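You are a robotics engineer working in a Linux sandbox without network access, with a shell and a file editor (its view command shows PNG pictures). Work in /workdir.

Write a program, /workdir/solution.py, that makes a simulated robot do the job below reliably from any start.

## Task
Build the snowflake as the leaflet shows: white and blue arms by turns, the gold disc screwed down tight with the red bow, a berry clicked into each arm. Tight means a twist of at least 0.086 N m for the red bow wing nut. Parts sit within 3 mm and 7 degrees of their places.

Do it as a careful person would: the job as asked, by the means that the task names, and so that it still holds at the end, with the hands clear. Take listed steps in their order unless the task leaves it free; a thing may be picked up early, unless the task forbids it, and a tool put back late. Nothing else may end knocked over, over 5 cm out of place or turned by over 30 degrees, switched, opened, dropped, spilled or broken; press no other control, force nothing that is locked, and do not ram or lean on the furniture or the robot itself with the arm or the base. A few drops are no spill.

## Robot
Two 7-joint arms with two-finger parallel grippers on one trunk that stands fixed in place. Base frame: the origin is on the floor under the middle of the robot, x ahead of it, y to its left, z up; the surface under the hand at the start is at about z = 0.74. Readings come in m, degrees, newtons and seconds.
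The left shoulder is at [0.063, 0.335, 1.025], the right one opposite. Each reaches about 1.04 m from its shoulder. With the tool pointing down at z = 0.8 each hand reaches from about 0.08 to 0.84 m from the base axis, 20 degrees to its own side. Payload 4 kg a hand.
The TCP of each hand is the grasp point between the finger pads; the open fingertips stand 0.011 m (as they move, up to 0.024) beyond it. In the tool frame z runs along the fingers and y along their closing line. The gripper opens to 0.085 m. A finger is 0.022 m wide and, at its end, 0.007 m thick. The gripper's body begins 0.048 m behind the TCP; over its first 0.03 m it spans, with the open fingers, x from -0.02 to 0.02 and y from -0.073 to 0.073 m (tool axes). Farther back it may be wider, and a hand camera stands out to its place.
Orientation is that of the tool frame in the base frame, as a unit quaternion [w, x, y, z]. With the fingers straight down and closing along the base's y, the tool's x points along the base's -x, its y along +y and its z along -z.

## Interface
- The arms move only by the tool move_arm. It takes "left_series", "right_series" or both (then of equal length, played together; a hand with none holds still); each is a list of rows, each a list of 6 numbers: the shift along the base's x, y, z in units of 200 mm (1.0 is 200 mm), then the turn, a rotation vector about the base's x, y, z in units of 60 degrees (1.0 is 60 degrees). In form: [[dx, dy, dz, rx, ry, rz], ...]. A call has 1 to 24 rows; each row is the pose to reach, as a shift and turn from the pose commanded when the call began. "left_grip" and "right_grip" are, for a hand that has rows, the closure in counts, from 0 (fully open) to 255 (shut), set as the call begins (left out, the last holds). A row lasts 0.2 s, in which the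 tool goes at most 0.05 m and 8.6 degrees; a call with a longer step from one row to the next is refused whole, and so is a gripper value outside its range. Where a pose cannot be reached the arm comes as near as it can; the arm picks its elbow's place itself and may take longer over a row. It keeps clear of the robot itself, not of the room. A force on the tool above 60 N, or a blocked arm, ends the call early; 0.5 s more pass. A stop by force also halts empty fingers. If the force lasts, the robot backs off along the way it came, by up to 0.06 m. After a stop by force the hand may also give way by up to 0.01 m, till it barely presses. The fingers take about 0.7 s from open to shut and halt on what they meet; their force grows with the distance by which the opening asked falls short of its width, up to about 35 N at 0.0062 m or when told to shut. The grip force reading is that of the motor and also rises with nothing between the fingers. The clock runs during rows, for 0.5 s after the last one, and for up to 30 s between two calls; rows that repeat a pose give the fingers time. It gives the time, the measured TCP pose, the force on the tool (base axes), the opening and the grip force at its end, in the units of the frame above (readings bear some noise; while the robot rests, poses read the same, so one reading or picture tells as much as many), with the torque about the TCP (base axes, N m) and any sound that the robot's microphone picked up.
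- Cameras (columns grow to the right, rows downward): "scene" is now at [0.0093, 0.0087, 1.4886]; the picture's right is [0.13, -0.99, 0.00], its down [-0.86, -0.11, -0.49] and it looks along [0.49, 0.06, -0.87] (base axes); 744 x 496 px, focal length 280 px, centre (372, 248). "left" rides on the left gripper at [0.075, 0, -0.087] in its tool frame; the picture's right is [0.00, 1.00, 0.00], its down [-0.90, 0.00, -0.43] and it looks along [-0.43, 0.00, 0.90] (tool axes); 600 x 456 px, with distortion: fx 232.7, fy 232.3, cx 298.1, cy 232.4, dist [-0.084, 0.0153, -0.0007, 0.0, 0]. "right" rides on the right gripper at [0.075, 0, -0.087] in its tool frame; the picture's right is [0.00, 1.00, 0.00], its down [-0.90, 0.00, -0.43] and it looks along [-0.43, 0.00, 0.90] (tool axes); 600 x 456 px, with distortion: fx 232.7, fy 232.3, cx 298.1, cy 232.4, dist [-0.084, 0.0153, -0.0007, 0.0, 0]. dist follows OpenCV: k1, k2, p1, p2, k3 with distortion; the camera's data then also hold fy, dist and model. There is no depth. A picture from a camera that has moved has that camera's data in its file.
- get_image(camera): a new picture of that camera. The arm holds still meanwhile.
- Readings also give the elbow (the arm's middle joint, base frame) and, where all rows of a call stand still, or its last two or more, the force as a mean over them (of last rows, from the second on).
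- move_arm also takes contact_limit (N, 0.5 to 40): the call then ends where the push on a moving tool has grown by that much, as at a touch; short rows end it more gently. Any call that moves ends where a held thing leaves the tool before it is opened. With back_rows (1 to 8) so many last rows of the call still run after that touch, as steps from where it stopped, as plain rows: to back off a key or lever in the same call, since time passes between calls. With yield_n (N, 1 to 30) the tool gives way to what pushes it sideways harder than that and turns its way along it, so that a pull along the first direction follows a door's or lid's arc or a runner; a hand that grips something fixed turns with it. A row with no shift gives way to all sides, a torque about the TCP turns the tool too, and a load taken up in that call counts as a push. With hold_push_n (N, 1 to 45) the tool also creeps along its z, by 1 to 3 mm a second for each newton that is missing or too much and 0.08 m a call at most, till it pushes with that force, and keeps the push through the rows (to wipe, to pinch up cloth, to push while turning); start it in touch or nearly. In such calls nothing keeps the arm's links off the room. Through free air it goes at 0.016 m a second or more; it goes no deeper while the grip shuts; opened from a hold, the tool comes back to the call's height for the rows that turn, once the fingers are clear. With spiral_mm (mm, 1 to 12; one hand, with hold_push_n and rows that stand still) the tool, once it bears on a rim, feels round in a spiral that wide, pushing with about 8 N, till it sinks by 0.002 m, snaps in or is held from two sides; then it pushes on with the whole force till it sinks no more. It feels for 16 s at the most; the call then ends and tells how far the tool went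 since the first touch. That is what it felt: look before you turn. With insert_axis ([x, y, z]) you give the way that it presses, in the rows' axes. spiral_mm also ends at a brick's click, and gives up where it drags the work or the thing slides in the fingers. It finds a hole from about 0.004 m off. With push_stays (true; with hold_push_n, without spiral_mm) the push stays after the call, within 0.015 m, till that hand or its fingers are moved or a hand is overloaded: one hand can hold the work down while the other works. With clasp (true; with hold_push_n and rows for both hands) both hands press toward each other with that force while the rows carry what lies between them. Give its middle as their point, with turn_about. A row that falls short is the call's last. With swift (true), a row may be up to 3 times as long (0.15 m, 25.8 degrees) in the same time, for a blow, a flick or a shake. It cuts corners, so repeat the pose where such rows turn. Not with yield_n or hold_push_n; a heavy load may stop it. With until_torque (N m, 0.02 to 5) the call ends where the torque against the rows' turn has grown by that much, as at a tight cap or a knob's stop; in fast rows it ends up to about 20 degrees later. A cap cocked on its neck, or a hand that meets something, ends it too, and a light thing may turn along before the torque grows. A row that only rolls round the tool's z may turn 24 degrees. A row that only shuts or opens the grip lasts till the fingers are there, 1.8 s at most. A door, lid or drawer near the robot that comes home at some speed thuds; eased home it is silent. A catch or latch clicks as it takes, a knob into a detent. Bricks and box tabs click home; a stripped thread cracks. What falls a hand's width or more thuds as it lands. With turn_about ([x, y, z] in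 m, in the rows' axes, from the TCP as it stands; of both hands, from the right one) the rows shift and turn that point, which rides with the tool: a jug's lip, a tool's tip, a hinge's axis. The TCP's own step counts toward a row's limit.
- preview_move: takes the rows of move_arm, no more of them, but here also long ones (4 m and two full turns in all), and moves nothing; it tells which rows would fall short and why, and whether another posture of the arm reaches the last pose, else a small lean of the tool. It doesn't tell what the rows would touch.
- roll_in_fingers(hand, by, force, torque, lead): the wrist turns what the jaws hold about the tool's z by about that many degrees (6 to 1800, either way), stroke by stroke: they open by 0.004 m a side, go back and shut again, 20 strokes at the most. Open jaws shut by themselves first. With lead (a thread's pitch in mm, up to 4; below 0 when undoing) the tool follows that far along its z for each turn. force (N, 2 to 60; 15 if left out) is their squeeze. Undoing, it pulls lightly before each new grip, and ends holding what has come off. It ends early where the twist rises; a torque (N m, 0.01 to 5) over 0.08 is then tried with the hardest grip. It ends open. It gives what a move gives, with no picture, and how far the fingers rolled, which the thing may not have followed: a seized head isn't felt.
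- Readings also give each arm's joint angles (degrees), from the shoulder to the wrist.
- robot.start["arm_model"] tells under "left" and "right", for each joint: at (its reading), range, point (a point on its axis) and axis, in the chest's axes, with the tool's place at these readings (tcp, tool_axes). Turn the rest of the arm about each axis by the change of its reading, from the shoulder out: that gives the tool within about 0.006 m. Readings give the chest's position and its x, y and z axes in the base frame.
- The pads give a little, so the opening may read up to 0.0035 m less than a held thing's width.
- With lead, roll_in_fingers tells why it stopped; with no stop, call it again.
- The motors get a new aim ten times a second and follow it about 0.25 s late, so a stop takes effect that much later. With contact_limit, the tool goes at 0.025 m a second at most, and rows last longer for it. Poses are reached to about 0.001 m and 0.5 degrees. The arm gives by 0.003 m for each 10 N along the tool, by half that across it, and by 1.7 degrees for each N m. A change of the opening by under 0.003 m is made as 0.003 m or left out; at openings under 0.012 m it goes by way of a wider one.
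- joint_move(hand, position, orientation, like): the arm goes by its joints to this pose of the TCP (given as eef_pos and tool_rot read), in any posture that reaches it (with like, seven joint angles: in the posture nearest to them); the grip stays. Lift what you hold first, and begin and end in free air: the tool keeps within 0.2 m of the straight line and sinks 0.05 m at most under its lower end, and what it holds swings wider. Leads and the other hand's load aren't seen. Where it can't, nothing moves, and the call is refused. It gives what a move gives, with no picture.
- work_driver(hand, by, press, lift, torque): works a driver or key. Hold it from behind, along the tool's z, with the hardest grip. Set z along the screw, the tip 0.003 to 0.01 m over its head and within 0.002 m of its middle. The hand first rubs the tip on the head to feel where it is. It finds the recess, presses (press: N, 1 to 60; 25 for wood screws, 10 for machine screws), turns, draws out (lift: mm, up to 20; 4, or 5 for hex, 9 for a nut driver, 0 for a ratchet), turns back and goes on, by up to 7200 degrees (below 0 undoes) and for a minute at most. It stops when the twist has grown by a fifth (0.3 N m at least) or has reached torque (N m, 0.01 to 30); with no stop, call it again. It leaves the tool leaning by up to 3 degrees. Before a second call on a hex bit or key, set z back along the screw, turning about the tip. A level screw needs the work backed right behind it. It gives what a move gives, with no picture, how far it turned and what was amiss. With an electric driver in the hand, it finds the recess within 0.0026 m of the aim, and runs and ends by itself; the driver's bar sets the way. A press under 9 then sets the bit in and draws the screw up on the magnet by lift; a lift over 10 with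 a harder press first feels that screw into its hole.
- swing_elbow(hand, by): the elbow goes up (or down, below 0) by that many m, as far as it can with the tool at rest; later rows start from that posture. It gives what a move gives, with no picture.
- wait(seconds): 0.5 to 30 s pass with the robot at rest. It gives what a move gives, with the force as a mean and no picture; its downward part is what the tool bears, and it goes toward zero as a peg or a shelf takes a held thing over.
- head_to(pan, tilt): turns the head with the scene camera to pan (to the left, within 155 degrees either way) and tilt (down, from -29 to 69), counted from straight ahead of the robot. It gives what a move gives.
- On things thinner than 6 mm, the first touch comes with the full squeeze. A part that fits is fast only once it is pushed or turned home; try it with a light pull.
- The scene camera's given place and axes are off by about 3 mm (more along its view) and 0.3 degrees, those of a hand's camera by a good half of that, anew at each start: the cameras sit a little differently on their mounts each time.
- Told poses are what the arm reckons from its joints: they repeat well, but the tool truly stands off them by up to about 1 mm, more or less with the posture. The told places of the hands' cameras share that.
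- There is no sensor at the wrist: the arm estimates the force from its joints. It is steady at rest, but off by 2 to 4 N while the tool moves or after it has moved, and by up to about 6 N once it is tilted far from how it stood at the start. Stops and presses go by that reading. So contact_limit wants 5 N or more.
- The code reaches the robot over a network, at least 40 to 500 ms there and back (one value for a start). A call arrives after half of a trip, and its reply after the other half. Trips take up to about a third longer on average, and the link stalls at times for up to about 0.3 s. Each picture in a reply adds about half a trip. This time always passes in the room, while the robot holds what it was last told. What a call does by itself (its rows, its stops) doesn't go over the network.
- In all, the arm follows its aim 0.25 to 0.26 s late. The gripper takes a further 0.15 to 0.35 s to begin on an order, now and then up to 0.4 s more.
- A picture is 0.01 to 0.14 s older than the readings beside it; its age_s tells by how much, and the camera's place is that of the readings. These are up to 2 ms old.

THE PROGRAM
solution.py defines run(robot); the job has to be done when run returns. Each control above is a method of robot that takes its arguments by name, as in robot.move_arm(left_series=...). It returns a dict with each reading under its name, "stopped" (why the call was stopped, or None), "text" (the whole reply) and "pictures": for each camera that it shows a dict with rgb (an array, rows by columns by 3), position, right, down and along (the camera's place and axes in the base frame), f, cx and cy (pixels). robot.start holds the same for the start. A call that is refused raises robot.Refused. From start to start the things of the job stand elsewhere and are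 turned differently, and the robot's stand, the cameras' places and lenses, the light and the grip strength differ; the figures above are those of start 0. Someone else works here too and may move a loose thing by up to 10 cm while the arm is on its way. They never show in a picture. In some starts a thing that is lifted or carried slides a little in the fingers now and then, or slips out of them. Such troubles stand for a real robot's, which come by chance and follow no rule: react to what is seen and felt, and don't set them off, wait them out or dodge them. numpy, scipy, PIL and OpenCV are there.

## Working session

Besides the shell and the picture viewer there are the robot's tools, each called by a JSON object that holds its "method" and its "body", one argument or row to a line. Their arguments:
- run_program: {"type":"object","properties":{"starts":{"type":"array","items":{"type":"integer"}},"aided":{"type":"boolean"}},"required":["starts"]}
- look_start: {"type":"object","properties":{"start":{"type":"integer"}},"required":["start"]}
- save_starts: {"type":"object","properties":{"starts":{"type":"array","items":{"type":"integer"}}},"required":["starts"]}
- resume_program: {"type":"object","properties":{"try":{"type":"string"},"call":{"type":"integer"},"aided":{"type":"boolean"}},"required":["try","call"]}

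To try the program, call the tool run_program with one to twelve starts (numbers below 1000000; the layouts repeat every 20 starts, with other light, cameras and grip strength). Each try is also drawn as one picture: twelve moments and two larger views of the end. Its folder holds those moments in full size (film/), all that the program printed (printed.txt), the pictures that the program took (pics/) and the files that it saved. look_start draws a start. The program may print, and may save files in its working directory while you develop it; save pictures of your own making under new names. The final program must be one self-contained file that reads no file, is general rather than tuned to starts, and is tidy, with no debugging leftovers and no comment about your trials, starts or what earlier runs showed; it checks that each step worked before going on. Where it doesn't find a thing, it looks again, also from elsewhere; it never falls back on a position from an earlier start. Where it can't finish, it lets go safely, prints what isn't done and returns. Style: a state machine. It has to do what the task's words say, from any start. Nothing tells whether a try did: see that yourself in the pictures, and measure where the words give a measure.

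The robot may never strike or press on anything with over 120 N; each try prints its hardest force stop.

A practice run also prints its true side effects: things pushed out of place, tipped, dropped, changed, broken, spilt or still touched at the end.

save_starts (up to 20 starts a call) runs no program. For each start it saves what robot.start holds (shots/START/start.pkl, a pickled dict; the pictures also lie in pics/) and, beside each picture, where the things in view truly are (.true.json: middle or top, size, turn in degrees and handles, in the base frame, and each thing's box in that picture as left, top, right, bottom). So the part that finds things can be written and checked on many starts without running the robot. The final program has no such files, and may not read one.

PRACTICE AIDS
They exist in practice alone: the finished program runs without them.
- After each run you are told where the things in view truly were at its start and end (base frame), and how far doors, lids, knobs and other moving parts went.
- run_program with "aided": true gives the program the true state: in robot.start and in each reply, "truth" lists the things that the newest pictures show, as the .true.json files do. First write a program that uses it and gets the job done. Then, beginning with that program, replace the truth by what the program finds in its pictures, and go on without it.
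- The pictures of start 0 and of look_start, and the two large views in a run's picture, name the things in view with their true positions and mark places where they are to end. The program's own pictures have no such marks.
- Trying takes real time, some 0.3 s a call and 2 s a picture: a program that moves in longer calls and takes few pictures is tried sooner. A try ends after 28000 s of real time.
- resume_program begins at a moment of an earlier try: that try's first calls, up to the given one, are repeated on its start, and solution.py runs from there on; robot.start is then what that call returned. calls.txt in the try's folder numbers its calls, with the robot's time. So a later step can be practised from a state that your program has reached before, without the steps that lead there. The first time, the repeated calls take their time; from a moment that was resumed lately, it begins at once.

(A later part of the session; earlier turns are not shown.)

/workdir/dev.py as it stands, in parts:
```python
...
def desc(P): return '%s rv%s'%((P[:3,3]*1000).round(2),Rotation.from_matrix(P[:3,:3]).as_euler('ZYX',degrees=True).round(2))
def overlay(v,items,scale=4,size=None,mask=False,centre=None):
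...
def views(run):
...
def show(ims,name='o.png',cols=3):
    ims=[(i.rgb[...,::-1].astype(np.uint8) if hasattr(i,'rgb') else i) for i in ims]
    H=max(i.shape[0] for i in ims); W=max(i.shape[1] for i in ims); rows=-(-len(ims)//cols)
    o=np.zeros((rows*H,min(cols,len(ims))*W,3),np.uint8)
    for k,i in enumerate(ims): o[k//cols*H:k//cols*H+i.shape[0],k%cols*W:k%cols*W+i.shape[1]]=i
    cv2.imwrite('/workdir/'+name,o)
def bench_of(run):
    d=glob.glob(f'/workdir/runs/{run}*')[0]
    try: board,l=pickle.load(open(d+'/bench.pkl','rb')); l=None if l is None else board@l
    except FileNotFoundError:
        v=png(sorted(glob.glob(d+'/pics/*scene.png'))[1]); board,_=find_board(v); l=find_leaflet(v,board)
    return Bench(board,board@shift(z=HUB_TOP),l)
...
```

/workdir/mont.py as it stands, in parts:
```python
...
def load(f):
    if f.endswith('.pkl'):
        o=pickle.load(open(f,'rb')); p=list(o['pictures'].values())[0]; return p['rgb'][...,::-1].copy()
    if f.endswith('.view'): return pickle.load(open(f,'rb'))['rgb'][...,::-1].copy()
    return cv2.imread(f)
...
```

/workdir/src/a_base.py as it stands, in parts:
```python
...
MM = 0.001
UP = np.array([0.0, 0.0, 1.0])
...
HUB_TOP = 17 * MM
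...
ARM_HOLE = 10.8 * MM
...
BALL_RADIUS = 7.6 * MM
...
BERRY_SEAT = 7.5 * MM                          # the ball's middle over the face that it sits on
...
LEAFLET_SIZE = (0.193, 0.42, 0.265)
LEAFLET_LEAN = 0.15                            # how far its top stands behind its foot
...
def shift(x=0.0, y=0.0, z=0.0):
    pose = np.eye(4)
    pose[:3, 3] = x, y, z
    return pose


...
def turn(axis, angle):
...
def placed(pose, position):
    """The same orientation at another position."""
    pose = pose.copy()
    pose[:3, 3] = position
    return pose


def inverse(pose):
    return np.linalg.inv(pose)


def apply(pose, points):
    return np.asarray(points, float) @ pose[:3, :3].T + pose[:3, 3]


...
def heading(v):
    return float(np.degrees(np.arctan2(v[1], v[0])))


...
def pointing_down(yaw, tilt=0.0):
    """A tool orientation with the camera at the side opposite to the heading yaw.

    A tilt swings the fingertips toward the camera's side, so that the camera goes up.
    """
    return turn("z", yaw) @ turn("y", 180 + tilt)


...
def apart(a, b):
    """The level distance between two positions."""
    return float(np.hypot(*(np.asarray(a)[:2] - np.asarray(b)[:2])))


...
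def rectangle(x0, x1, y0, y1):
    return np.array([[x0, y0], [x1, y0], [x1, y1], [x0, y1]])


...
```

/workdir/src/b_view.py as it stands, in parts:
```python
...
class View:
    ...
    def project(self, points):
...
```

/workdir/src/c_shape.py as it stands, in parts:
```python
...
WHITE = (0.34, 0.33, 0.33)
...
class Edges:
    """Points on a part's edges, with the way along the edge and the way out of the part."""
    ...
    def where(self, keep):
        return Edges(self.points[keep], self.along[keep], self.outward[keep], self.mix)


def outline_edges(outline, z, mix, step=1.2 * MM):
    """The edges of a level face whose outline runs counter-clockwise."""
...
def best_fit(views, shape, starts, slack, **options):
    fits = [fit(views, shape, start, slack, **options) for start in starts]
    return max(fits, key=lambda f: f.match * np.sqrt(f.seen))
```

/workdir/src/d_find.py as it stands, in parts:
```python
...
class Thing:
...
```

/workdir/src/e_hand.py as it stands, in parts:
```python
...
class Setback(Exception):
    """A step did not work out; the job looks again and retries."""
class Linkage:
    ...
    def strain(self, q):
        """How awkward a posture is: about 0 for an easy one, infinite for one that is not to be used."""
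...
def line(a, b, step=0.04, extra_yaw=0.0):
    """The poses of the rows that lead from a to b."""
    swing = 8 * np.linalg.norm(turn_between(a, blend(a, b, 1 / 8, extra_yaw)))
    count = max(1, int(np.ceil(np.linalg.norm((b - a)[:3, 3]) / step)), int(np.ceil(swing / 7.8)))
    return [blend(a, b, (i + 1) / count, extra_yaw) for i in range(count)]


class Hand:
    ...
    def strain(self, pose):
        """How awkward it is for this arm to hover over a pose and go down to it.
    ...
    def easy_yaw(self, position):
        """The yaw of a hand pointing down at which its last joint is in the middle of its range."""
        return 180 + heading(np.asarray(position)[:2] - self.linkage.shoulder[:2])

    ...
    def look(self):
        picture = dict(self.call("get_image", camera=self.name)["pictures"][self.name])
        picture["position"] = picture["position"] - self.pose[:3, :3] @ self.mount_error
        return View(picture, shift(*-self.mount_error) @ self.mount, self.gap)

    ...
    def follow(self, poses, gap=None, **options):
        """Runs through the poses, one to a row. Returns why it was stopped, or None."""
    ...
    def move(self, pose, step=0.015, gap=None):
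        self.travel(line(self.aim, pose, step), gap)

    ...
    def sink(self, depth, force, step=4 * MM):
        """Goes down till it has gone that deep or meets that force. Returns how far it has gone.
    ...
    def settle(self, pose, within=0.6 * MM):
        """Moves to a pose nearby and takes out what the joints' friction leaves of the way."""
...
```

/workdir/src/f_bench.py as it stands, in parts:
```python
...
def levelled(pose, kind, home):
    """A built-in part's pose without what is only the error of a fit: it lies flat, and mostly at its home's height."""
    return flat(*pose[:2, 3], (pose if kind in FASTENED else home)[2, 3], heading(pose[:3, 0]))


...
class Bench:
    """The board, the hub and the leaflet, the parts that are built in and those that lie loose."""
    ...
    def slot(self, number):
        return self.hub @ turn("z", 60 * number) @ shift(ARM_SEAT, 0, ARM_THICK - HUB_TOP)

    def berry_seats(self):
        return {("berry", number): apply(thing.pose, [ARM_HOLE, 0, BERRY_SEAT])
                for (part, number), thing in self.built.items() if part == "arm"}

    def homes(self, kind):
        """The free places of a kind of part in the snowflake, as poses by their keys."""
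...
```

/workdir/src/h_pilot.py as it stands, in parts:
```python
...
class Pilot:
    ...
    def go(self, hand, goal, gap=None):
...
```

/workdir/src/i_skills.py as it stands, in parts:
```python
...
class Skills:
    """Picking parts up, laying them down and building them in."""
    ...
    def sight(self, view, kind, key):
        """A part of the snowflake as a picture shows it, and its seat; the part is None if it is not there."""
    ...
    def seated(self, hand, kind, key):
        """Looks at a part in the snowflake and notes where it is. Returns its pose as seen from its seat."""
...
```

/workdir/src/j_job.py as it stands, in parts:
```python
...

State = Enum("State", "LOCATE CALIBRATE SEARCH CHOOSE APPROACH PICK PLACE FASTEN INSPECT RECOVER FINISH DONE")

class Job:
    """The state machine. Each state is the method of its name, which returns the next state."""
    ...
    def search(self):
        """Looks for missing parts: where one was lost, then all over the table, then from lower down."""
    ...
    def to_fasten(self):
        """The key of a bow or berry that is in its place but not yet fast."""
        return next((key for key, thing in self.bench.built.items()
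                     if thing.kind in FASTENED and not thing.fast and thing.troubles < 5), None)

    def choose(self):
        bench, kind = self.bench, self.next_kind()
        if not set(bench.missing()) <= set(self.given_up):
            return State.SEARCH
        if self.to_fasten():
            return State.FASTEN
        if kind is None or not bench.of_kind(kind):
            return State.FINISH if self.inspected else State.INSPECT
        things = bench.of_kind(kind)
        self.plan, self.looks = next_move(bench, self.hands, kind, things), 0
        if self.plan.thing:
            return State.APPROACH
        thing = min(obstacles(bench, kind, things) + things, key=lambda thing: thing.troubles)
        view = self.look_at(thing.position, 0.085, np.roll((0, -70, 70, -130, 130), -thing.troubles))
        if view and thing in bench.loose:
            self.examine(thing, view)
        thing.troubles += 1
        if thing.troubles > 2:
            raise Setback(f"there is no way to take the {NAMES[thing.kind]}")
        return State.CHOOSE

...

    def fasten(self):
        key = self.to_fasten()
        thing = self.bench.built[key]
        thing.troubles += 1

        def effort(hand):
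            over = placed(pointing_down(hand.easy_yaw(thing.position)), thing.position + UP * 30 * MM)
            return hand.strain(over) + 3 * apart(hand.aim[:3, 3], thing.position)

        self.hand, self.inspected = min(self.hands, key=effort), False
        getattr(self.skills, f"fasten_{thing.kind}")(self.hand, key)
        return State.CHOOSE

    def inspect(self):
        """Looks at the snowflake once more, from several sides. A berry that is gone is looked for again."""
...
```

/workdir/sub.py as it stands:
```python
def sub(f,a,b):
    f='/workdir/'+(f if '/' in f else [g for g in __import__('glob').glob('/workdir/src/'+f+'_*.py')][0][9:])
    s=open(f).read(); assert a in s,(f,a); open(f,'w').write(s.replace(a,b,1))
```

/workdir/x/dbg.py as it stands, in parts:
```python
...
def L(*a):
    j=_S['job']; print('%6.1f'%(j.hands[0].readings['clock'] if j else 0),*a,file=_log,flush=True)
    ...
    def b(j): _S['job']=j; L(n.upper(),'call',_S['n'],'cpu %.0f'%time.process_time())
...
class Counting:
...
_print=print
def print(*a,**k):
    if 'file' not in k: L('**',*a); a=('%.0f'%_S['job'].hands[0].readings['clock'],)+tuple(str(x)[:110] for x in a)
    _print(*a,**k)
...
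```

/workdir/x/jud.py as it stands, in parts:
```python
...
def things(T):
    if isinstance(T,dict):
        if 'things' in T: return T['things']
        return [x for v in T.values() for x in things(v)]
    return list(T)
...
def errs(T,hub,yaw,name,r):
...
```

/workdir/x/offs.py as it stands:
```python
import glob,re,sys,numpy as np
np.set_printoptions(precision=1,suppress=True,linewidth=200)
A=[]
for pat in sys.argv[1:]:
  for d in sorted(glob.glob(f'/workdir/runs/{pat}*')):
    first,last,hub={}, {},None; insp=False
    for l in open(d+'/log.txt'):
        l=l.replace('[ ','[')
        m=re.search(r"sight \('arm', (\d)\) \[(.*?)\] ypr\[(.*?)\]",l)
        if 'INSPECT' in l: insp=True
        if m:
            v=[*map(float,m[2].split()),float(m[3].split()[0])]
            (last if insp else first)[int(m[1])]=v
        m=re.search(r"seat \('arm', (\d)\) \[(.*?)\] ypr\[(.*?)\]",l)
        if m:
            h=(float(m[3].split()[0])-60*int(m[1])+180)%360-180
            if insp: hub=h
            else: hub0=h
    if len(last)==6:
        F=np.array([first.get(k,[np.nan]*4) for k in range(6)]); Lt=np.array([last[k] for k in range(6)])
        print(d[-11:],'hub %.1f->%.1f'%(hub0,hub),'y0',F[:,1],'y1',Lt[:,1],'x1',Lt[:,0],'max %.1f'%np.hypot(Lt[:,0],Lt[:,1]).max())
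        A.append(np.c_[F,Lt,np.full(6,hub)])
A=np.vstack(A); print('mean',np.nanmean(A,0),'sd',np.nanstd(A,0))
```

View /workdir/o.png

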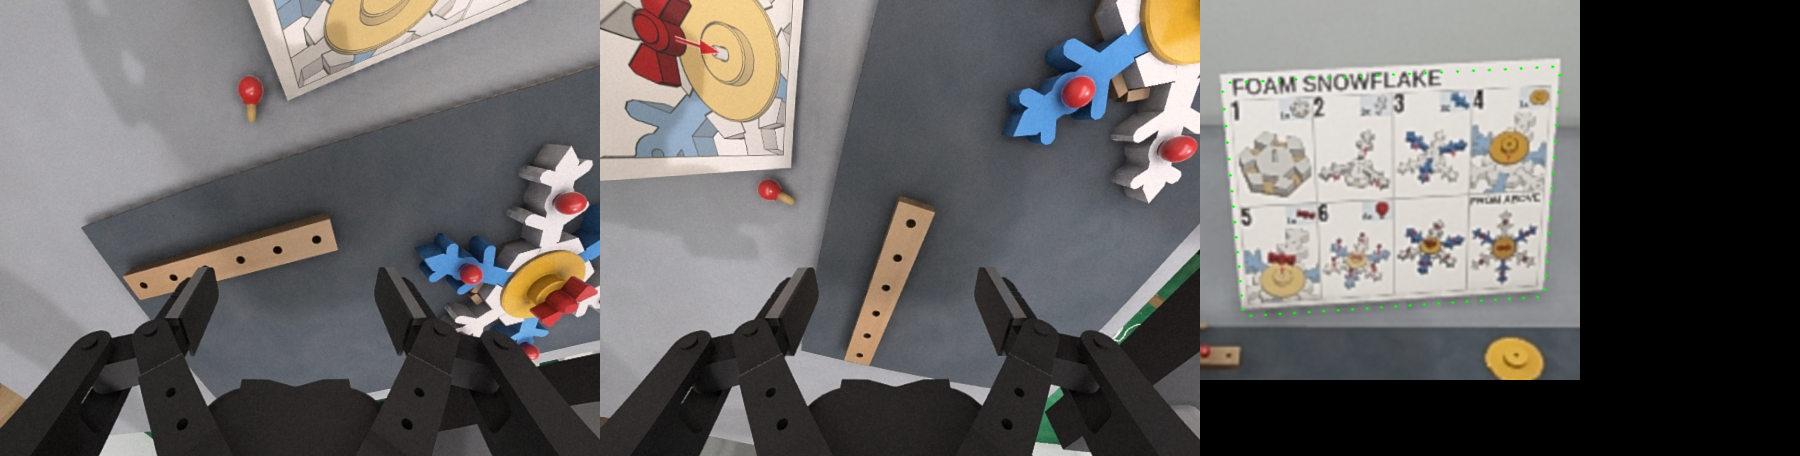

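```bash
cd /workdir; cat > x/ser.py <<'EOF'
import sys,re; sys.path.insert(0,'/workdir/x')
from jud import *
for run in sys.argv[1:]:
    d=glob.glob(f'/workdir/runs/{run}*')[0]
    TS=pickle.load(open(d+'/truths.pkl','rb'))
    ev=[(int(m[2]),m[1]) for m in (re.search(r'([A-Z]{4,}) call (\d+)',l) for l in open(d+'/log.txt')) if m]
    keys=[]; key=None; n=0
    for l in open(d+'/log.txt'):
        m=re.search(r'call (\d+)',l); n=int(m[1]) if m else n
        m=re.search(r"seat \('(\w+)', (\d)\)",l)
        if m: keys.append((n,m[1]+m[2]))
    h0=[x for _,_,t in TS for x in things(t) if 'hub' in x['name']][0]; c=np.array(h0['centre'][:2])
    last=np.full((6,3),np.nan); shown=last.copy(); hub=h0; hn=0
    print(run)
    for n,k,t in TS:
        T=things(t); h=[x for x in T if 'hub' in x['name']]
        if h: hub,hn=h[0],n
        a=errs(T,c,0,'arm',72.1); last=np.where(np.isnan(a),last,a)
        if np.nanmax(np.r_[0,abs(last-shown)[:,1:].ravel()])>1.4 or np.isnan(shown).sum()-np.isnan(last).sum()>0 and not np.isnan(last).any() or n==TS[-1][0]:
            print(n,[e for m,e in ev if m<n][-1],[e for m,e in keys if m<=n][-1],'hub@%d'%hn,(hub['centre'][:2]-c)*1e3,hub['yaw']+90,'y',last[:,1],'yaw',last[:,2]); shown=last.copy()
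EOF
python3 x/ser.py 036_start121 036_start125 036_start130
```

```text
036_start121
220 PLACE arm1 hub@220 [0. 0.] 0.0 y [ 1.  -0.7  0.2  0.  -0.5  0.5] yaw [0. 0. 0. 0. 0. 0.]
298 FASTEN bow0 hub@298 [0. 0.] 0.0 y [ 0.   1.6  1.5  0.  -0.5 -0.3] yaw [ 1.  2.  1. -1.  0.  1.]
362 FASTEN bow0 hub@362 [-1. -1.] 2.0 y [ 1.   3.8  3.8  1.   0.3 -0.7] yaw [ 1.  3.  2. -1.  0.  1.]
387 FASTEN bow0 hub@387 [-1. -1.] 0.0 y [ 0.   3.8  3.8  1.   0.3 -0.7] yaw [1. 4. 4. 0. 0. 1.]
401 FASTEN bow0 hub@401 [ 0. -1.] 0.0 y [ 0.   1.6  2.9  1.   0.3 -1.2] yaw [2. 3. 3. 1. 0. 1.]
427 FASTEN bow0 hub@427 [ 0. -1.] -1.0 y [-1.  -0.7  0.7  1.   0.3 -1.2] yaw [2. 1. 2. 0. 0. 0.]
438 FASTEN bow0 hub@438 [ 0. -1.] -2.0 y [-3.  -4.3 -2.4 -1.  -1.  -1.7] yaw [-1. -3. -1. -3. -2. -1.]
488 PLACE berry1 hub@488 [ 1. -1.] -2.0 y [-3.  -5.1 -1.1 -1.  -1.  -1.7] yaw [-1. -5. -1. -2. -2. -1.]
873 INSPECT berry5 hub@873 [ 0. -1.] -1.0 y [-3.  -5.1 -1.6 -1.  -1.4 -1.3] yaw [-1. -4. -1. -3. -2. -1.]
036_start125
243 PLACE arm3 hub@243 [0. 0.] 0.0 y [-1.  -0.5 -0.8 -1.   0.7  0.2] yaw [ 0.  0.  0. -1.  0.  0.]
312 PLACE bow0 hub@312 [0. 0.] -2.0 y [-1.  -0.2 -1.7 -1.  -1.5 -0.7] yaw [-1.  1.  0.  0.  0.  1.]
340 FASTEN bow0 hub@340 [ 1. -1.] -1.0 y [-2.  -1.5 -1.6 -1.  -0.2 -0.3] yaw [-1.  1.  0. -2. -1.  0.]
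400 FASTEN bow0 hub@400 [0. 0.] 0.0 y [-2.  -1.5 -0.7  0.  -0.2 -0.3] yaw [-1. -1. -2. -1.  0.  0.]
413 FASTEN bow0 hub@413 [1. 0.] -1.0 y [-2.  -1.5 -0.7 -1.  -0.2 -0.3] yaw [-1.  0.  0. -1. -1. -1.]
425 FASTEN bow0 hub@425 [0. 0.] -2.0 y [-2.  -1.5 -1.2 -1.  -1.  -1.2] yaw [-1. -2. -1.  0.  0.  0.]
437 FASTEN bow0 hub@437 [1. 0.] -1.0 y [-2.  -1.5 -2.1 -2.  -0.2 -1.2] yaw [-1.  0. -1. -2. -1. -2.]
466 FASTEN bow0 hub@466 [0. 0.] -2.0 y [-3.  -3.8 -3.4 -3.  -1.5 -2.1] yaw [-2. -2. -3. -3. -2. -2.]
597 PLACE berry3 hub@597 [0. 0.] -2.0 y [-3.  -3.8 -2.9 -4.  -1.5 -1.7] yaw [-2. -3. -3. -5. -2. -2.]
894 INSPECT berry5 hub@894 [-1.  0.] -1.0 y [-2.  -2.4 -2.6 -4.  -1.9 -2.6] yaw [-2. -4. -3. -4. -2. -2.]
036_start130
228 PLACE arm5 hub@228 [0. 0.] 0.0 y [ 0.   0.7 -0.3  0.  -0.2  0.5] yaw [0. 0. 0. 0. 0. 0.]
230 PLACE arm5 hub@230 [0. 0.] 0.0 y [ 0.   0.7 -0.3  0.  -0.2 -1.2] yaw [0. 0. 0. 0. 0. 0.]
284 PLACE bow0 hub@284 [-1.  0.] 1.0 y [ 1.   1.6  0.2  1.   0.3 -0.7] yaw [ 1.  0. -2.  0.  0.  1.]
299 FASTEN bow0 hub@299 [1. 0.] -1.0 y [ 0.  -0.2 -0.7 -1.  -0.2 -0.3] yaw [2. 2. 1. 0. 0. 0.]
326 FASTEN bow0 hub@326 [1. 0.] 0.0 y [ 0.   0.7  1.5  0.   0.3 -0.3] yaw [1. 2. 2. 0. 0. 0.]
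337 FASTEN bow0 hub@337 [ 0. -1.] -1.0 y [ 0.   0.7 -0.2  0.   1.2 -0.3] yaw [ 2.  2.  1. -1.  0.  0.]
365 FASTEN bow0 hub@365 [ 0. -1.] 0.0 y [ 0.  -0.2  0.7  0.   0.3 -0.3] yaw [ 1.  0.  0. -1.  0.  1.]
434 FASTEN bow0 hub@434 [ 1. -1.] -2.0 y [-1.  -0.7 -0.2  0.   0.3 -0.3] yaw [1. 2. 2. 0. 0. 1.]
444 FASTEN bow0 hub@444 [ 1. -1.] -2.0 y [-2.  -2.9 -2.4 -2.  -0.2 -0.8] yaw [-1. -1. -1. -3. -2. -1.]
838 INSPECT berry5 hub@838 [ 1. -1.] -1.0 y [-3.  -2.9 -2.4 -1.  -1.  -0.5] yaw [-2. -1. -2. -3. -2. -1.]
```

```bash
cd /workdir; python3 x/offs.py 036 | cut -c1-200; grep -A22 INSPECT runs/036_start121/log.txt | cut -c1-150 | tail -30
```

```text
36_start120 hub 0.0->-0.9 y0 [-0.2 -0.2 -0.1  0.5 -0.8 -0.5] y1 [-0.4  0.1  0.1  0.7  2.4 -0.5] x1 [ 0.8 -1.7 -1.3 -1.1 -0.7  0.4] max 2.5
36_start121 hub -0.2->-1.6 y0 [ 1.   0.2  0.3 -0.1 -0.4  0.2] y1 [ 0.5 -2.4 -0.9 -0.8 -0.2  0.7] x1 [ 0.3 -0.2 -1.3 -1.2 -0.7  0.4] max 2.4
36_start123 hub 0.2->-0.7 y0 [-0.3  0.5 -0.  -0.6  0.8  0.1] y1 [ 1.2 -0.1 -0.7 -0.3  1.1  1.1] x1 [-0.4  0.5 -0.7 -0.7 -1.4 -0.2] max 1.8
36_start124 hub -0.3->-1.4 y0 [ 0.6 -0.4 -0.4 -0.1 -0.7 -0.3] y1 [ 0.6 -0.5  0.2  1.1  0.9  0.9] x1 [-0.5 -0.1 -1.  -1.5  0.2 -0.4] max 1.9
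36_start125 hub -0.4->-0.8 y0 [-0.5 -0.  -0.1 -0.5  0.5  1.2] y1 [-1.4 -2.5 -1.6 -2.   0.3 -0.4] x1 [ 0.5 -1.1 -1.1 -1.2  0.   0.4] max 2.7
36_start126 hub 0.2->-0.2 y0 [-0.6  0.1  0.1 -0.3 -0.3  0.2] y1 [ 0.5 -0.9 -0.6 -1.2 -0.1  1.6] x1 [-0.4  0.8 -0.8 -0.7 -0.5 -1.3] max 2.1
36_start130 hub 0.0->-1.1 y0 [-0.2  0.6  0.1 -0.4  0.2 -0.1] y1 [ 0.1 -0.3 -1.  -1.  -0.7  1. ] x1 [-0.1 -0.8 -1.2 -0.9 -1.2  0.3] max 1.6
36_start134 hub -0.4->-1.0 y0 [ 0.4 -0.1  0.3  0.3 -0.3  0.6] y1 [ 0.5 -0.4 -1.1 -0.6  0.3  0.7] x1 [ 0.5 -0.4  0.  -0.7 -1.4  0.1] max 1.4
36_start135 hub -0.2->-0.2 y0 [-0.4  0.8 -0.5 -0.3 -0.2 -0.1] y1 [-1.7  0.5 -0.3  0.1  0.8 -0.4] x1 [-0.5 -1.7 -1.4 -1.8  0.8 -0.3] max 1.8
36_start137 hub 0.1->-1.2 y0 [ 0.2 -0.1  0.1 -0.4 -0.1  0.5] y1 [-0.4 -0.6  0.6  1.5  1.3  0.7] x1 [ 0.3 -0.  -1.4 -0.2 -0.4 -0.4] max 1.5
36_start143 hub -0.3->-0.5 y0 [ 0.1 -0.2 -0.5 -0.6 -0.4  0.2] y1 [-0.2 -1.6 -0.3  0.5 -0.5 -0.1] x1 [-0.5 -0.3 -1.4 -1.5 -0.2  0.3] max 1.6
mean [ 0.1 -0.  -0.2  0.  -0.5 -0.1  0.5 -0.1 -0.9] sd [0.4 0.4 0.7 0.3 0.7 1.  0.4 1.1 0.4]
1176.7 INSPECT call 870 cpu 107
1183.3    flew right [ 577.  -100.7  870.3] ypr[ 24.   -0.2 180. ] [ 44.  48.  40.  76. -31.  67.  22.]
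1183.3   look 208 call 873 right [ 577.1 -101.7  870.5] ypr[ 24.   -0.1 179.8] gap 0.0848
1183.3    saw  missing []
1183.3    seat ('arm', 2) [545.1 -40.  767. ] ypr[118.5   0.    0. ] m 1.00 seen 0.86
1183.3    sight ('arm', 2) [-1.3 -0.9  1. ] ypr[ 0.2 -0.2 -0.5] m 0.96 seen 0.73
1183.3    seat ('arm', 0) [ 648.4 -103.4  767. ] ypr[-1.6  0.   0. ] m 1.00 seen 0.86
1183.3    sight ('arm', 0) [0.3 0.5 0.9] ypr[-0.2  0.4 -0.1] m 0.96 seen 0.75
1183.3    seat ('arm', 4) [ 541.8 -161.1  767. ] ypr[-121.6    0.     0. ] m 1.00 seen 0.86
1183.3    sight ('arm', 4) [-0.7 -0.2  0.4] ypr[-0.5  0.1 -0.2] m 0.98 seen 0.70
1183.3    seat ('arm', 5) [ 611.8 -163.1  767. ] ypr[-61.6   0.    0. ] m 1.00 seen 0.86
1183.3    sight ('arm', 5) [0.4 0.7 0.5] ypr[0.1 0.1 0.3] m 0.98 seen 0.73
1183.3    seat ('arm', 3) [508.4 -99.6 767. ] ypr[178.4   0.    0. ] m 1.00 seen 0.86
1183.3    sight ('arm', 3) [-1.2 -0.8 -0. ] ypr[-1.3 -0.5 -0.4] m 0.94 seen 0.72
1183.3    seat ('arm', 1) [615.1 -41.9 767. ] ypr[58.4  0.   0. ] m 1.00 seen 0.86
1183.3    sight ('arm', 1) [-0.2 -2.4  0.8] ypr[-2.9 -0.2 -0.2] m 0.92 seen 0.80
1183.3    seat ('disc', 0) [ 578.4 -101.5  767. ] ypr[-1.6  0.   0. ] m 1.00 seen 0.86
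1183.3    sight ('disc', 0) [ 1.  -0.   2.1] ypr[-0.  -0.   0.3] m 0.96 seen 0.76
1183.3    seat ('bow', 0) [ 578.7 -102.   781. ] ypr[0. 0. 0.] m 0.95 seen 0.76
1183.3    sight ('bow', 0) [-0.2  0.5 -0.8] ypr[96.8 -0.2  0.2] m 0.94 seen 1.00
1183.3    seat ('berry', 1) [623.  -34.3 775. ] ypr[0. 0. 0.] m 0.92 seen 0.79
1183.3    sight ('berry', 1) [-0.2 -0.1 -0.7] ypr[ 0.  0. -0.] m 1.00 seen 1.00
1183.3    seat ('berry', 0) [ 659.5 -103.3  774.9] ypr[0. 0. 0.] m 0.97 seen 0.75
```

```bash
cd /workdir; cat x/e_flip.py; cat build.sh; ls x; grep -n "INSPECT\|FINISH" runs/036_start125/log.txt runs/036_start121/log.txt; sed -n '870,876p' runs/036_start121/calls.txt | cut -c1-160
```

```text
np.set_printoptions(precision=1, suppress=True, linewidth=200)
def run(robot):
    r=dict(robot.start)
    r['pictures']={'right':robot.get_image(camera='right')['pictures']['right']}
    h=Hand(robot,'right',r)
    call=h.call
    def c(control,**k):
        try: rep=call(control,**k)
        except robot.Refused as e: print('refused',np.array(k.get('like',[])),e); raise
        print(control,rep['clock'],h.pose[:3,3]*1e3,np.degrees(h.joints),np.array(k.get('like',[])),rep['stopped']); return rep
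    h.call=c
    def jm(pose,like=None):
        with suppress(robot.Refused):
            h.call("joint_move", hand=h.name, position=pose[:3, 3].tolist(), orientation=np.roll(Rotation.from_matrix(pose[:3, :3]).as_quat(), 1).tolist(), like=(np.degrees(h.linkage.posture(pose)) if like is None else like).tolist())
            h.aim=pose
    print('joints',np.degrees(h.joints),h.flipped)
    wrist=apply(h.parking,[0,0,-Linkage.WRIST])
    S=lambda a: placed(pointing_down(h.easy_yaw(wrist),a),wrist)@shift(z=Linkage.WRIST)
    jm(shift(z=.02)@h.parking,np.degrees(h.joints))
    jm(h.parking,np.array([-20.9,5.3,0,109.9,175,-64.7,-159]))
    h.move(S(57),0.04)
    h.move(S(65),0.04)
    h.move(S(80),0.04)
    jm(S(57))
    jm(h.parking)
#!/bin/bash
# ./build.sh            -> the real program
# ./build.sh x/dbg.py   -> the program with a development wrapper appended (its run() wins)
cd /workdir
cat src/[a-z]_*.py "$@" > solution.py
python3 -m py_compile solution.py && wc -l solution.py
B0.pkl
B1.pkl
B10.pkl
B11.pkl
B2.pkl
B3.pkl
B4.pkl
B5.pkl
B6.pkl
B7.pkl
B8.pkl
B9.pkl
W.pkl
dbg.py
e10.py
e11.py
e12.py
e13.py
e14.py
e15.py
e16.py
e17.py
e18.py
e6.py
e7.py
e8.py
e9.py
e_flip.py
e_press.py
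e_press2.py
end.py
jud.py
lib.py
offs.py
offs2.py
p1.py
p2.py
p3.py
p4.py
p5.py
p6.py
p7.py
ser.py
t10.py
t11.py
t12.py
t13.py
t14.py
t15.py
t20.py
t21.py
t22.py
t23.py
t24.py
t5.py
t6.py
t7.py
t8.py
t9.py
runs/036_start125/log.txt:935:1134.3 INSPECT call 891 cpu 126
runs/036_start125/log.txt:968:1137.3 FINISH call 894 cpu 128
runs/036_start121/log.txt:869:1176.7 INSPECT call 870 cpu 107
runs/036_start121/log.txt:902:1183.3 FINISH call 873 cpu 109
870 1176.9 s get_image
871 1177.2 s preview_move
872 1183.3 s move_arm
873 1183.5 s get_image
874 1185.9 s preview_move
875 1189.6 s move_arm
876 1190.7 s head_to
```

```bash
cd /workdir; cat > x/p8.py <<'EOF'
import sys; sys.path.insert(0,'/workdir')
from sub import sub
s=open('/workdir/src/i_skills.py').read().rstrip('\n')
s+='''

    def align_arm(self, hand, key):
        """Pushes an arm sideways by its berry, till it is in line with its slot.

        The first pushes may only turn the hub, which has some play.
        """
        def astride(yaw=0.0):
            ball = self.bench.berry_seats()["berry", key[1]]
            return placed(self.bench.slot(key[1]) @ pointing_down(yaw), ball + UP * 20 * MM)

        yaw = min((0, 180), key=lambda yaw: hand.strain(astride(yaw)))
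        for _ in range(8):
            self.pilot.go(hand, shift(z=30 * MM) @ astride(yaw), 24 * MM)
            aside = self.seated(hand, self.bench.built[key].kind, key)[1, 3]
            if abs(aside) < 0.8 * MM:
                return
            hand.settle(shift(z=30 * MM) @ astride(yaw))
            if hand.sink(30 * MM, 6) < 27 * MM:
                raise Setback("the fingers met something on the way to the berry")
            middle, way = hand.aim, -np.sign(aside) * self.bench.slot(key[1])[:3, 1]
            reach = hand.gap / 2 - BALL_RADIUS + 1.3 * abs(aside)
            hand.follow(line(middle, shift(*way * reach) @ middle, 2 * MM), contact_limit=15)
            hand.move(middle)


'''
open('/workdir/src/i_skills.py','w').write(s)
EOF
./py x/p8.py
cat > x/mk_trim.py <<'EOF'
import sys; sys.path.insert(0,'/workdir')
from dev import *
run=sys.argv[1]; V=views(run); B=bench_of(run); me={}
for i in range(len(V)-1,0,-1):
    d=pickle.load(open(glob.glob(f'/workdir/runs/{run}*')[0]+'/views.pkl','rb'))[i] if len(me)<2 else None
    if d is None: break
    if d['name'] not in me:
        v=V[i]; p=json.load(open(v.file[:-4]+'.json')); me[v.name]=(v.tool[:3,:3].T@(np.array(p['position'])-v.eye)).tolist()
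open('/workdir/x/e_trim.py','w').write(open('/workdir/x/dbg.py').read()+f'''
def run(robot):
    st=dict(robot.start); st['pictures']={{n:robot.get_image(camera=n)['pictures'][n] for n in ('left','right')}}
    R=Counting(robot); R.start=st
    j=Job(R); _S['job']=j
    for h in j.hands: h.mount_error=np.array({me}[h.name])
    board=np.array({B.board.tolist()}); b=Bench(board,board@shift(z=HUB_TOP),board@np.array({B.leaflet.tolist()}))
    j.bench=j.pilot.bench=b; j.skills=Skills(b,j.pilot); j.calibrated=True
    for k in range(6): b.built['arm',k]=Thing(['white','blue'][k%2],b.slot(k))
    for kind in ('disc','bow','berry'):
        for key,p in b.homes(kind).items(): b.built[key]=Thing(kind,p,fast=True)
    try:
        exec(BODY)
    except Exception: _print(traceback.format_exc()[-900:])
    pickle.dump(_S['views'],open('views.pkl','wb')); pickle.dump(_S.get('truths'),open('truths.pkl','wb'))
BODY={open(sys.argv[2]).read()!r}
''')
print(me)
EOF
cat > x/body.py <<'EOF'
j.inspect(); j.inspect()
for k in range(6):
    off=inverse(b.slot(k))@b.built['arm',k].pose
    if abs(off[1,3])>1.3*MM:
        L('ALIGN',k); j.skills.align_arm(j.hand,('arm',k))
j.inspect()
EOF
./py x/mk_trim.py 036_start125 x/body.py 2>&1 | tail -1; ./build.sh x/e_trim.py
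```

```text
{'left': [0.0005320825159102648, 0.00026409805768412765, -0.0011753542640693083], 'right': [-0.001425638278998771, -0.0010254955479057075, 0.00031201163151651834]}
2286 solution.py
```

{"method": "resume_program", "body": {
  "try": "036_start125",
  "call": 893,
  "aided": true
}}

```text
start 125: the program ran to its end; ended at 1197 s after 49 calls; force stops 0; side effects: none; picture: runs/037_start125/film.png
truly, at the start (base frame, m): white snowflake arm middle [0.277, 0.385, 0.758], turned -80.0 degrees; blue snowflake arm middle [0.359, 0.285, 0.758], turned -90.0 degrees; white snowflake arm middle [0.36, 0.215, 0.758], turned -90.0 degrees; blue snowflake arm middle [0.31, -0.068, 0.758], turned -54.0 degrees; white snowflake arm middle [0.359, -0.185, 0.758], turned -90.0 degrees; blue snowflake arm middle [0.279, -0.306, 0.758], turned 38.0 degrees; gold cover disc middle [0.48, -0.14, 0.756], turned -90.0 degrees; red berry peg middle [0.353, 0.431, 0.748], turned 43.0 degrees; red berry peg middle [0.53, 0.304, 0.757], turned -75.0 degrees; red berry peg middle [0.56, 0.329, 0.746], turned -162.0 degrees; red berry peg middle [0.515, 0.262, 0.757], turned 43.0 degrees; red berry peg middle [0.478, 0.255, 0.765], turned -90.0 degrees; red berry peg middle [0.478, 0.225, 0.765], turned -90.0 degrees; red bow wing nut middle [0.389, -0.319, 0.753], turned -150.0 degrees; snowflake hub middle [0.378, 0.05, 0.769], turned -90.0 degrees; snowflake work board middle [0.388, 0.05, 0.751], turned -90.0 degrees
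truly, at the end (base frame, m): white snowflake arm middle [0.34, -0.012, 0.758], turned 148.0 degrees; blue snowflake arm middle [0.412, -0.014, 0.758], turned -152.0 degrees; white snowflake arm middle [0.342, 0.113, 0.758], turned 29.0 degrees; blue snowflake arm middle [0.414, 0.112, 0.758], turned -31.0 degrees; white snowflake arm middle [0.45, 0.048, 0.758], turned -92.0 degrees; blue snowflake arm middle [0.306, 0.052, 0.758], turned 89.0 degrees; gold cover disc middle [0.378, 0.05, 0.774], turned -89.0 degrees; red berry peg middle [0.416, -0.021, 0.769], turned -174.0 degrees; red berry peg middle [0.338, 0.121, 0.769], turned 77.0 degrees; red berry peg middle [0.297, 0.052, 0.769], turned -170.0 degrees; red berry peg middle [0.335, -0.019, 0.769], turned 123.0 degrees; red berry peg middle [0.459, 0.048, 0.769], turned -86.0 degrees; red berry peg middle [0.419, 0.119, 0.769], turned -88.0 degrees; red bow wing nut middle [0.377, 0.05, 0.788], turned -30.0 degrees; snowflake hub middle [0.377, 0.05, 0.769], turned -91.0 degrees; snowflake work board middle [0.388, 0.05, 0.751], turned -90.0 degrees
```

```bash
cd /workdir; grep "sight ('arm\|ALIGN\|sink\|seat ('arm', 0\|INSPECT\|look" runs/037_start125/log.txt | cut -c1-130; cat runs/037_start125/calls.txt | tail -40 | cut -c1-120 | grep -i stop
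```

```text
1137.3 INSPECT call 0 cpu 1
1139.5   look 0 call 3 left [378.4  49.8 869.7] ypr[-42.1   0.  180. ] gap 0.0851
1139.5    seat ('arm', 0) [447.5  48.4 767. ] ypr[-0.8  0.   0. ] m 1.00 seen 0.86
1139.5    sight ('arm', 0) [ 0.5 -1.3  0.5] ypr[-1.4 -0.1 -0. ] m 0.96 seen 0.75
1139.5    sight ('arm', 1) [-1.  -2.4  0.2] ypr[-3.  -0.2 -0.8] m 0.97 seen 0.71
1139.5    sight ('arm', 2) [-1.1 -1.7  0.3] ypr[-2.   0.2  0.3] m 0.95 seen 0.71
1139.5    sight ('arm', 3) [-1.  -2.1 -0.3] ypr[-3.  -0.1  0.5] m 0.95 seen 0.69
1139.5    sight ('arm', 4) [-0.   0.3  0.9] ypr[-0.6 -0.1  0.4] m 0.94 seen 0.75
1139.5    sight ('arm', 5) [ 0.4 -0.5  0.4] ypr[-0.8 -0.4 -0.7] m 0.94 seen 0.78
1146.4   look 1 call 6 left [377.5  47.3 870.1] ypr[-152.2    0.2  179.8] gap 0.0851
1146.4 INSPECT call 6 cpu 4
1152.1   look 2 call 9 left [377.8  49.3 870.2] ypr[-42.2  -0.  180. ] gap 0.0851
1152.1    seat ('arm', 0) [447.7  48.5 767. ] ypr[-0.8  0.   0. ] m 1.00 seen 0.87
1152.1    sight ('arm', 0) [ 0.5 -1.3  0.6] ypr[-1.4 -0.3 -0.2] m 0.97 seen 0.73
1152.1    sight ('arm', 1) [-1.  -2.4  0.2] ypr[-2.9  0.  -0.6] m 0.98 seen 0.71
1152.1    sight ('arm', 2) [-1.1 -1.6  0.2] ypr[-2.   0.1 -0.1] m 0.93 seen 0.72
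1152.1    sight ('arm', 3) [-1.1 -2.1 -0.3] ypr[-3.  -0.2  0.4] m 0.95 seen 0.68
1152.1    sight ('arm', 4) [0.  0.2 0.6] ypr[-0.5 -0.2  0.2] m 0.96 seen 0.75
1152.1    sight ('arm', 5) [ 0.4 -0.5  0.4] ypr[-0.8  0.2 -0.5] m 0.95 seen 0.78
1159.5   look 3 call 12 left [377.4  47.6 870.6] ypr[-152.     0.2 -180. ] gap 0.0851
1159.5 ALIGN 1
1164.3   look 4 call 15 left [421.2 114.9 824.4] ypr[-120.8   -0.   179.9] gap 0.0232
1164.3    sight ('arm', 1) [-0.9 -1.9  0.3] ypr[-2.8  0.  -0.2] m 0.93 seen 0.65
1169.0    sink 29.8 of 30.0 [0.  0.7 1.2] None 
1173.1   look 5 call 24 left [421.1 115.3 824.8] ypr[-120.8    0.4  179.9] gap 0.0232
1173.1    sight ('arm', 1) [-0.9 -0.1  0.1] ypr[0.1 0.1 0. ] m 0.95 seen 0.66
1173.1 ALIGN 2
1176.4   look 6 call 27 left [340.6 119.9 824.7] ypr[-60.8  -0.  180. ] gap 0.0232
1176.4    sight ('arm', 2) [-0.5 -1.4  0.1] ypr[-1.8 -0.   0. ] m 0.95 seen 0.67
1178.8    sink 30.8 of 30.0 [1.7 0.9 0.7] None 
1182.6   look 7 call 33 left [339.7 119.8 824.4] ypr[-60.8  -0.  180. ] gap 0.0232
1182.6    sight ('arm', 2) [-0.6  0.1 -0.1] ypr[-0.  0.  0.] m 0.95 seen 0.67
1182.6 ALIGN 3
1185.9   look 8 call 36 left [297.3  53.2 825. ] ypr[  -1.1   -0.1 -179.9] gap 0.0232
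1185.9    sight ('arm', 3) [-1.1 -2.2  0.1] ypr[-3.1  0.3 -0.1] m 0.93 seen 0.67
1190.0    sink 30.0 of 30.0 [0.8 1.1 0.9] None 
1194.0   look 9 call 44 left [297.   53.6 824.6] ypr[  -1.1   -0.1 -179.9] gap 0.0232
1194.0    sight ('arm', 3) [-1.2 -0.3  0.2] ypr[-0.1  0.3  0.1] m 0.92 seen 0.69
1194.0 INSPECT call 44 cpu 9
1197.0   look 10 call 47 left [377.1  48.9 870.3] ypr[-42.2   0.  180. ] gap 0.0848
1197.0    seat ('arm', 0) [447.1  48.5 767. ] ypr[-0.8  0.   0. ] m 1.00 seen 0.89
1197.0    sight ('arm', 0) [ 0.5 -1.4  0.8] ypr[-1.4 -0.1 -0.2] m 0.97 seen 0.73
1197.0    sight ('arm', 1) [-1.1 -0.6  0.5] ypr[-0.  -0.1 -0.5] m 0.97 seen 0.71
1197.0    sight ('arm', 2) [-1.  -0.1  0.1] ypr[-0.2 -0.  -0.1] m 0.96 seen 0.72
1197.0    sight ('arm', 3) [-1.2 -0.1 -0.2] ypr[ 0.1 -0.4  0.4] m 0.96 seen 0.69
1197.0    sight ('arm', 4) [0.1 0.2 0.6] ypr[-0.6 -0.3  0.3] m 0.95 seen 0.76
1197.0    sight ('arm', 5) [ 0.5 -0.5  0.4] ypr[-0.8  0.  -0.3] m 0.94 seen 0.76
```

```bash
cd /workdir; cat > x/p9.py <<'EOF'
import sys; sys.path.insert(0,'/workdir')
from sub import sub
s=open('/workdir/src/i_skills.py').read()
s=s[:s.index('    def align_arm')]+'''    def align_arm(self, hand, key):
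        """Pushes an arm sideways by its berry, with open fingers, till it is in line with its slot."""
        def astride(yaw):
            ball = apply(arm.pose, [ARM_HOLE, 0, BERRY_SEAT])
            return placed(self.bench.slot(key[1]) @ pointing_down(yaw), ball + UP * (20 * MM + lift))

        arm, lift = self.bench.built[key], 30 * MM
        yaw = min((0, 180), key=lambda yaw: hand.strain(astride(yaw)))
        for pushes_left in (3, 2, 1, 0):
            self.pilot.go(hand, astride(yaw), 24 * MM)
            pose, seat = self.sight(hand.look(), arm.kind, key)
            if pose is None:
                raise Setback("the arm is not to be seen in its slot")
            arm.pose = levelled(pose, arm.kind, seat)
            aside = self.bench.out_of_line(key)
            if abs(aside) < 0.8 * MM or not pushes_left:
                return
            hand.settle(astride(yaw))
            if hand.sink(lift, 6) < lift - 3 * MM:
                raise Setback("the fingers met something on the way to the berry")
            middle, reach = hand.aim, np.copysign(hand.gap / 2 - BALL_RADIUS, aside) + 1.3 * aside
            hand.follow(line(middle, shift(*-seat[:3, 1] * reach) @ middle, 2 * MM), contact_limit=15)
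            hand.move(middle)


'''
open('/workdir/src/i_skills.py','w').write(s)
sub('f','''    def berry_seats(self):''','''    def out_of_line(self, key):
        """How far a built-in arm stands to the left of its slot's line."""
        return (inverse(self.slot(key[1])) @ self.built[key].pose)[1, 3]

    def berry_seats(self):''')
sub('j','FASTEN INSPECT','FASTEN ALIGN INSPECT')
sub('j','''    def choose(self):''','''    def to_align(self):
        """The key of an arm with a berry that has been dragged out of line with its slot."""
        built = self.bench.built
        return next((key for key, thing in built.items() if key[0] == "arm" and ("berry", key[1]) in built
                     and abs(self.bench.out_of_line(key)) > 1.3 * MM and thing.troubles < 2), None)

    def choose(self):''')
sub('j','''            return State.FINISH if self.inspected else State.INSPECT
''','''            return State.ALIGN if self.to_align() else State.FINISH if self.inspected else State.INSPECT
''')
sub('j','''    def fasten(self):
        key = self.to_fasten()
        thing = self.bench.built[key]
        thing.troubles += 1

        def effort(hand):
            over = placed(pointing_down(hand.easy_yaw(thing.position)), thing.position + UP * 30 * MM)
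            return hand.strain(over) + 3 * apart(hand.aim[:3, 3], thing.position)

        self.hand, self.inspected = min(self.hands, key=effort), False
        getattr(self.skills, f"fasten_{thing.kind}")(self.hand, key)
        return State.CHOOSE
''','''    def work_on(self, key, skill):
        """Has the hand that gets at it best use a skill on a built-in part."""
        def effort(hand):
            over = placed(pointing_down(hand.easy_yaw(thing.position)), thing.position + UP * 30 * MM)
            return hand.strain(over) + 3 * apart(hand.aim[:3, 3], thing.position)

        thing = self.bench.built[key]
        thing.troubles += 1
        self.hand, self.inspected = min(self.hands, key=effort), False
        skill(self.hand, key)
        return State.CHOOSE

    def fasten(self):
        key = self.to_fasten()
        return self.work_on(key, getattr(self.skills, f"fasten_{key[0]}"))

    def align(self):
        return self.work_on(self.to_align(), self.skills.align_arm)
''')
EOF
./py x/p9.py; cat > x/t24.py <<'EOF'
import sys; sys.path.insert(0,'/workdir')
from dev import *
V=views('036_start138')
B=bench_of('036_start138'); L0=B.board@B.leaflet; print(desc(L0))
TS=pickle.load(open('runs/036_start138/truths.pkl','rb'))
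sys.path.insert(0,'x'); from jud import things
print([x for _,_,t in TS for x in things(t) if 'leaf' in x['name']][:1])
class Fine(Shape):
    def __init__(s):
        depth, width, height = LEAFLET_SIZE
        foot, run = shift(-depth / 2, 0, 5 * MM), [LEAFLET_LEAN, height - 5 * MM]
        corners = rectangle(0, np.hypot(*run), -width / 2, width / 2)
        face, lean = outline_edges(corners, 0, WHITE, 5 * MM), turn("y", -heading(run))
        s.fixed_edges = [Edges(apply(foot @ lean, face.points), apply(lean, face.along), apply(lean, face.outward), WHITE)]
F=Fine(); ims=[]
for i in (6,7,149,150,151,152,153,154):
    v=V[i]
    f=best_fit([v],F,[L0@shift(x*MM,y*MM) for x in range(-15,16,5) for y in range(-15,16,5)],(10,10,.3,.1,.1,2))
    print(i,desc(f.pose),'%.2f %.2f'%(f.match,f.seen))
    if i in(6,149,150): ims.append(overlay(v,[(F,f.pose)],scale=1,size=600,centre=(300,300))[:456]) if 0 else ims.append((v,f.pose))
out=[]
for v,P in ims:
    im=v.rgb[...,::-1].astype(np.uint8).copy()
    for Q,c in((L0,(0,0,255)),(P,(0,255,0))):
        for p in v.project(apply(Q,F.fixed_edges[0].points)):
            if abs(p).max()<1e4: cv2.circle(im,tuple(np.round(p).astype(int)),1,c,-1)
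    out.append(im)
show(out)
EOF
./py x/t24.py 2>&1 | grep -v Warn
```

```text
[781.94 -82.84 739.45] rv[ 4.93  0.1  -0.02]
[{'name': 'snowflake leaflet', 'centre': [0.786, -0.083, 0.873], 'size': [0.42, 0.193, 0.265], 'yaw': -85.0, 'tilt': 0, 'foot_top_z': [0.74, 1.005]}]
6 [783.  -97.8 739.5] rv[ 4.7  0.1 -0. ] 1.00 0.03
7 [779.9 -98.1 739.5] rv[ 4.5  0.1 -0. ] 1.00 0.12
149 [785.2 -82.5 739.5] rv[ 4.9  0.1 -0. ] 1.00 0.15
150 [785.5 -82.4 739.5] rv[ 4.9  0.1 -0. ] 1.00 0.13
151 [785.5 -82.1 739.5] rv[ 4.9  0.1 -0. ] 1.00 0.15
152 [786.7 -97.5 739.5] rv[ 4.9  0.1 -0. ] 1.00 0.11
153 [785.3 -82.6 739.5] rv[ 4.9  0.1 -0. ] 0.98 0.20
154 [785.6 -82.7 739.4] rv[ 4.9  0.1 -0. ] 1.00 0.17
```

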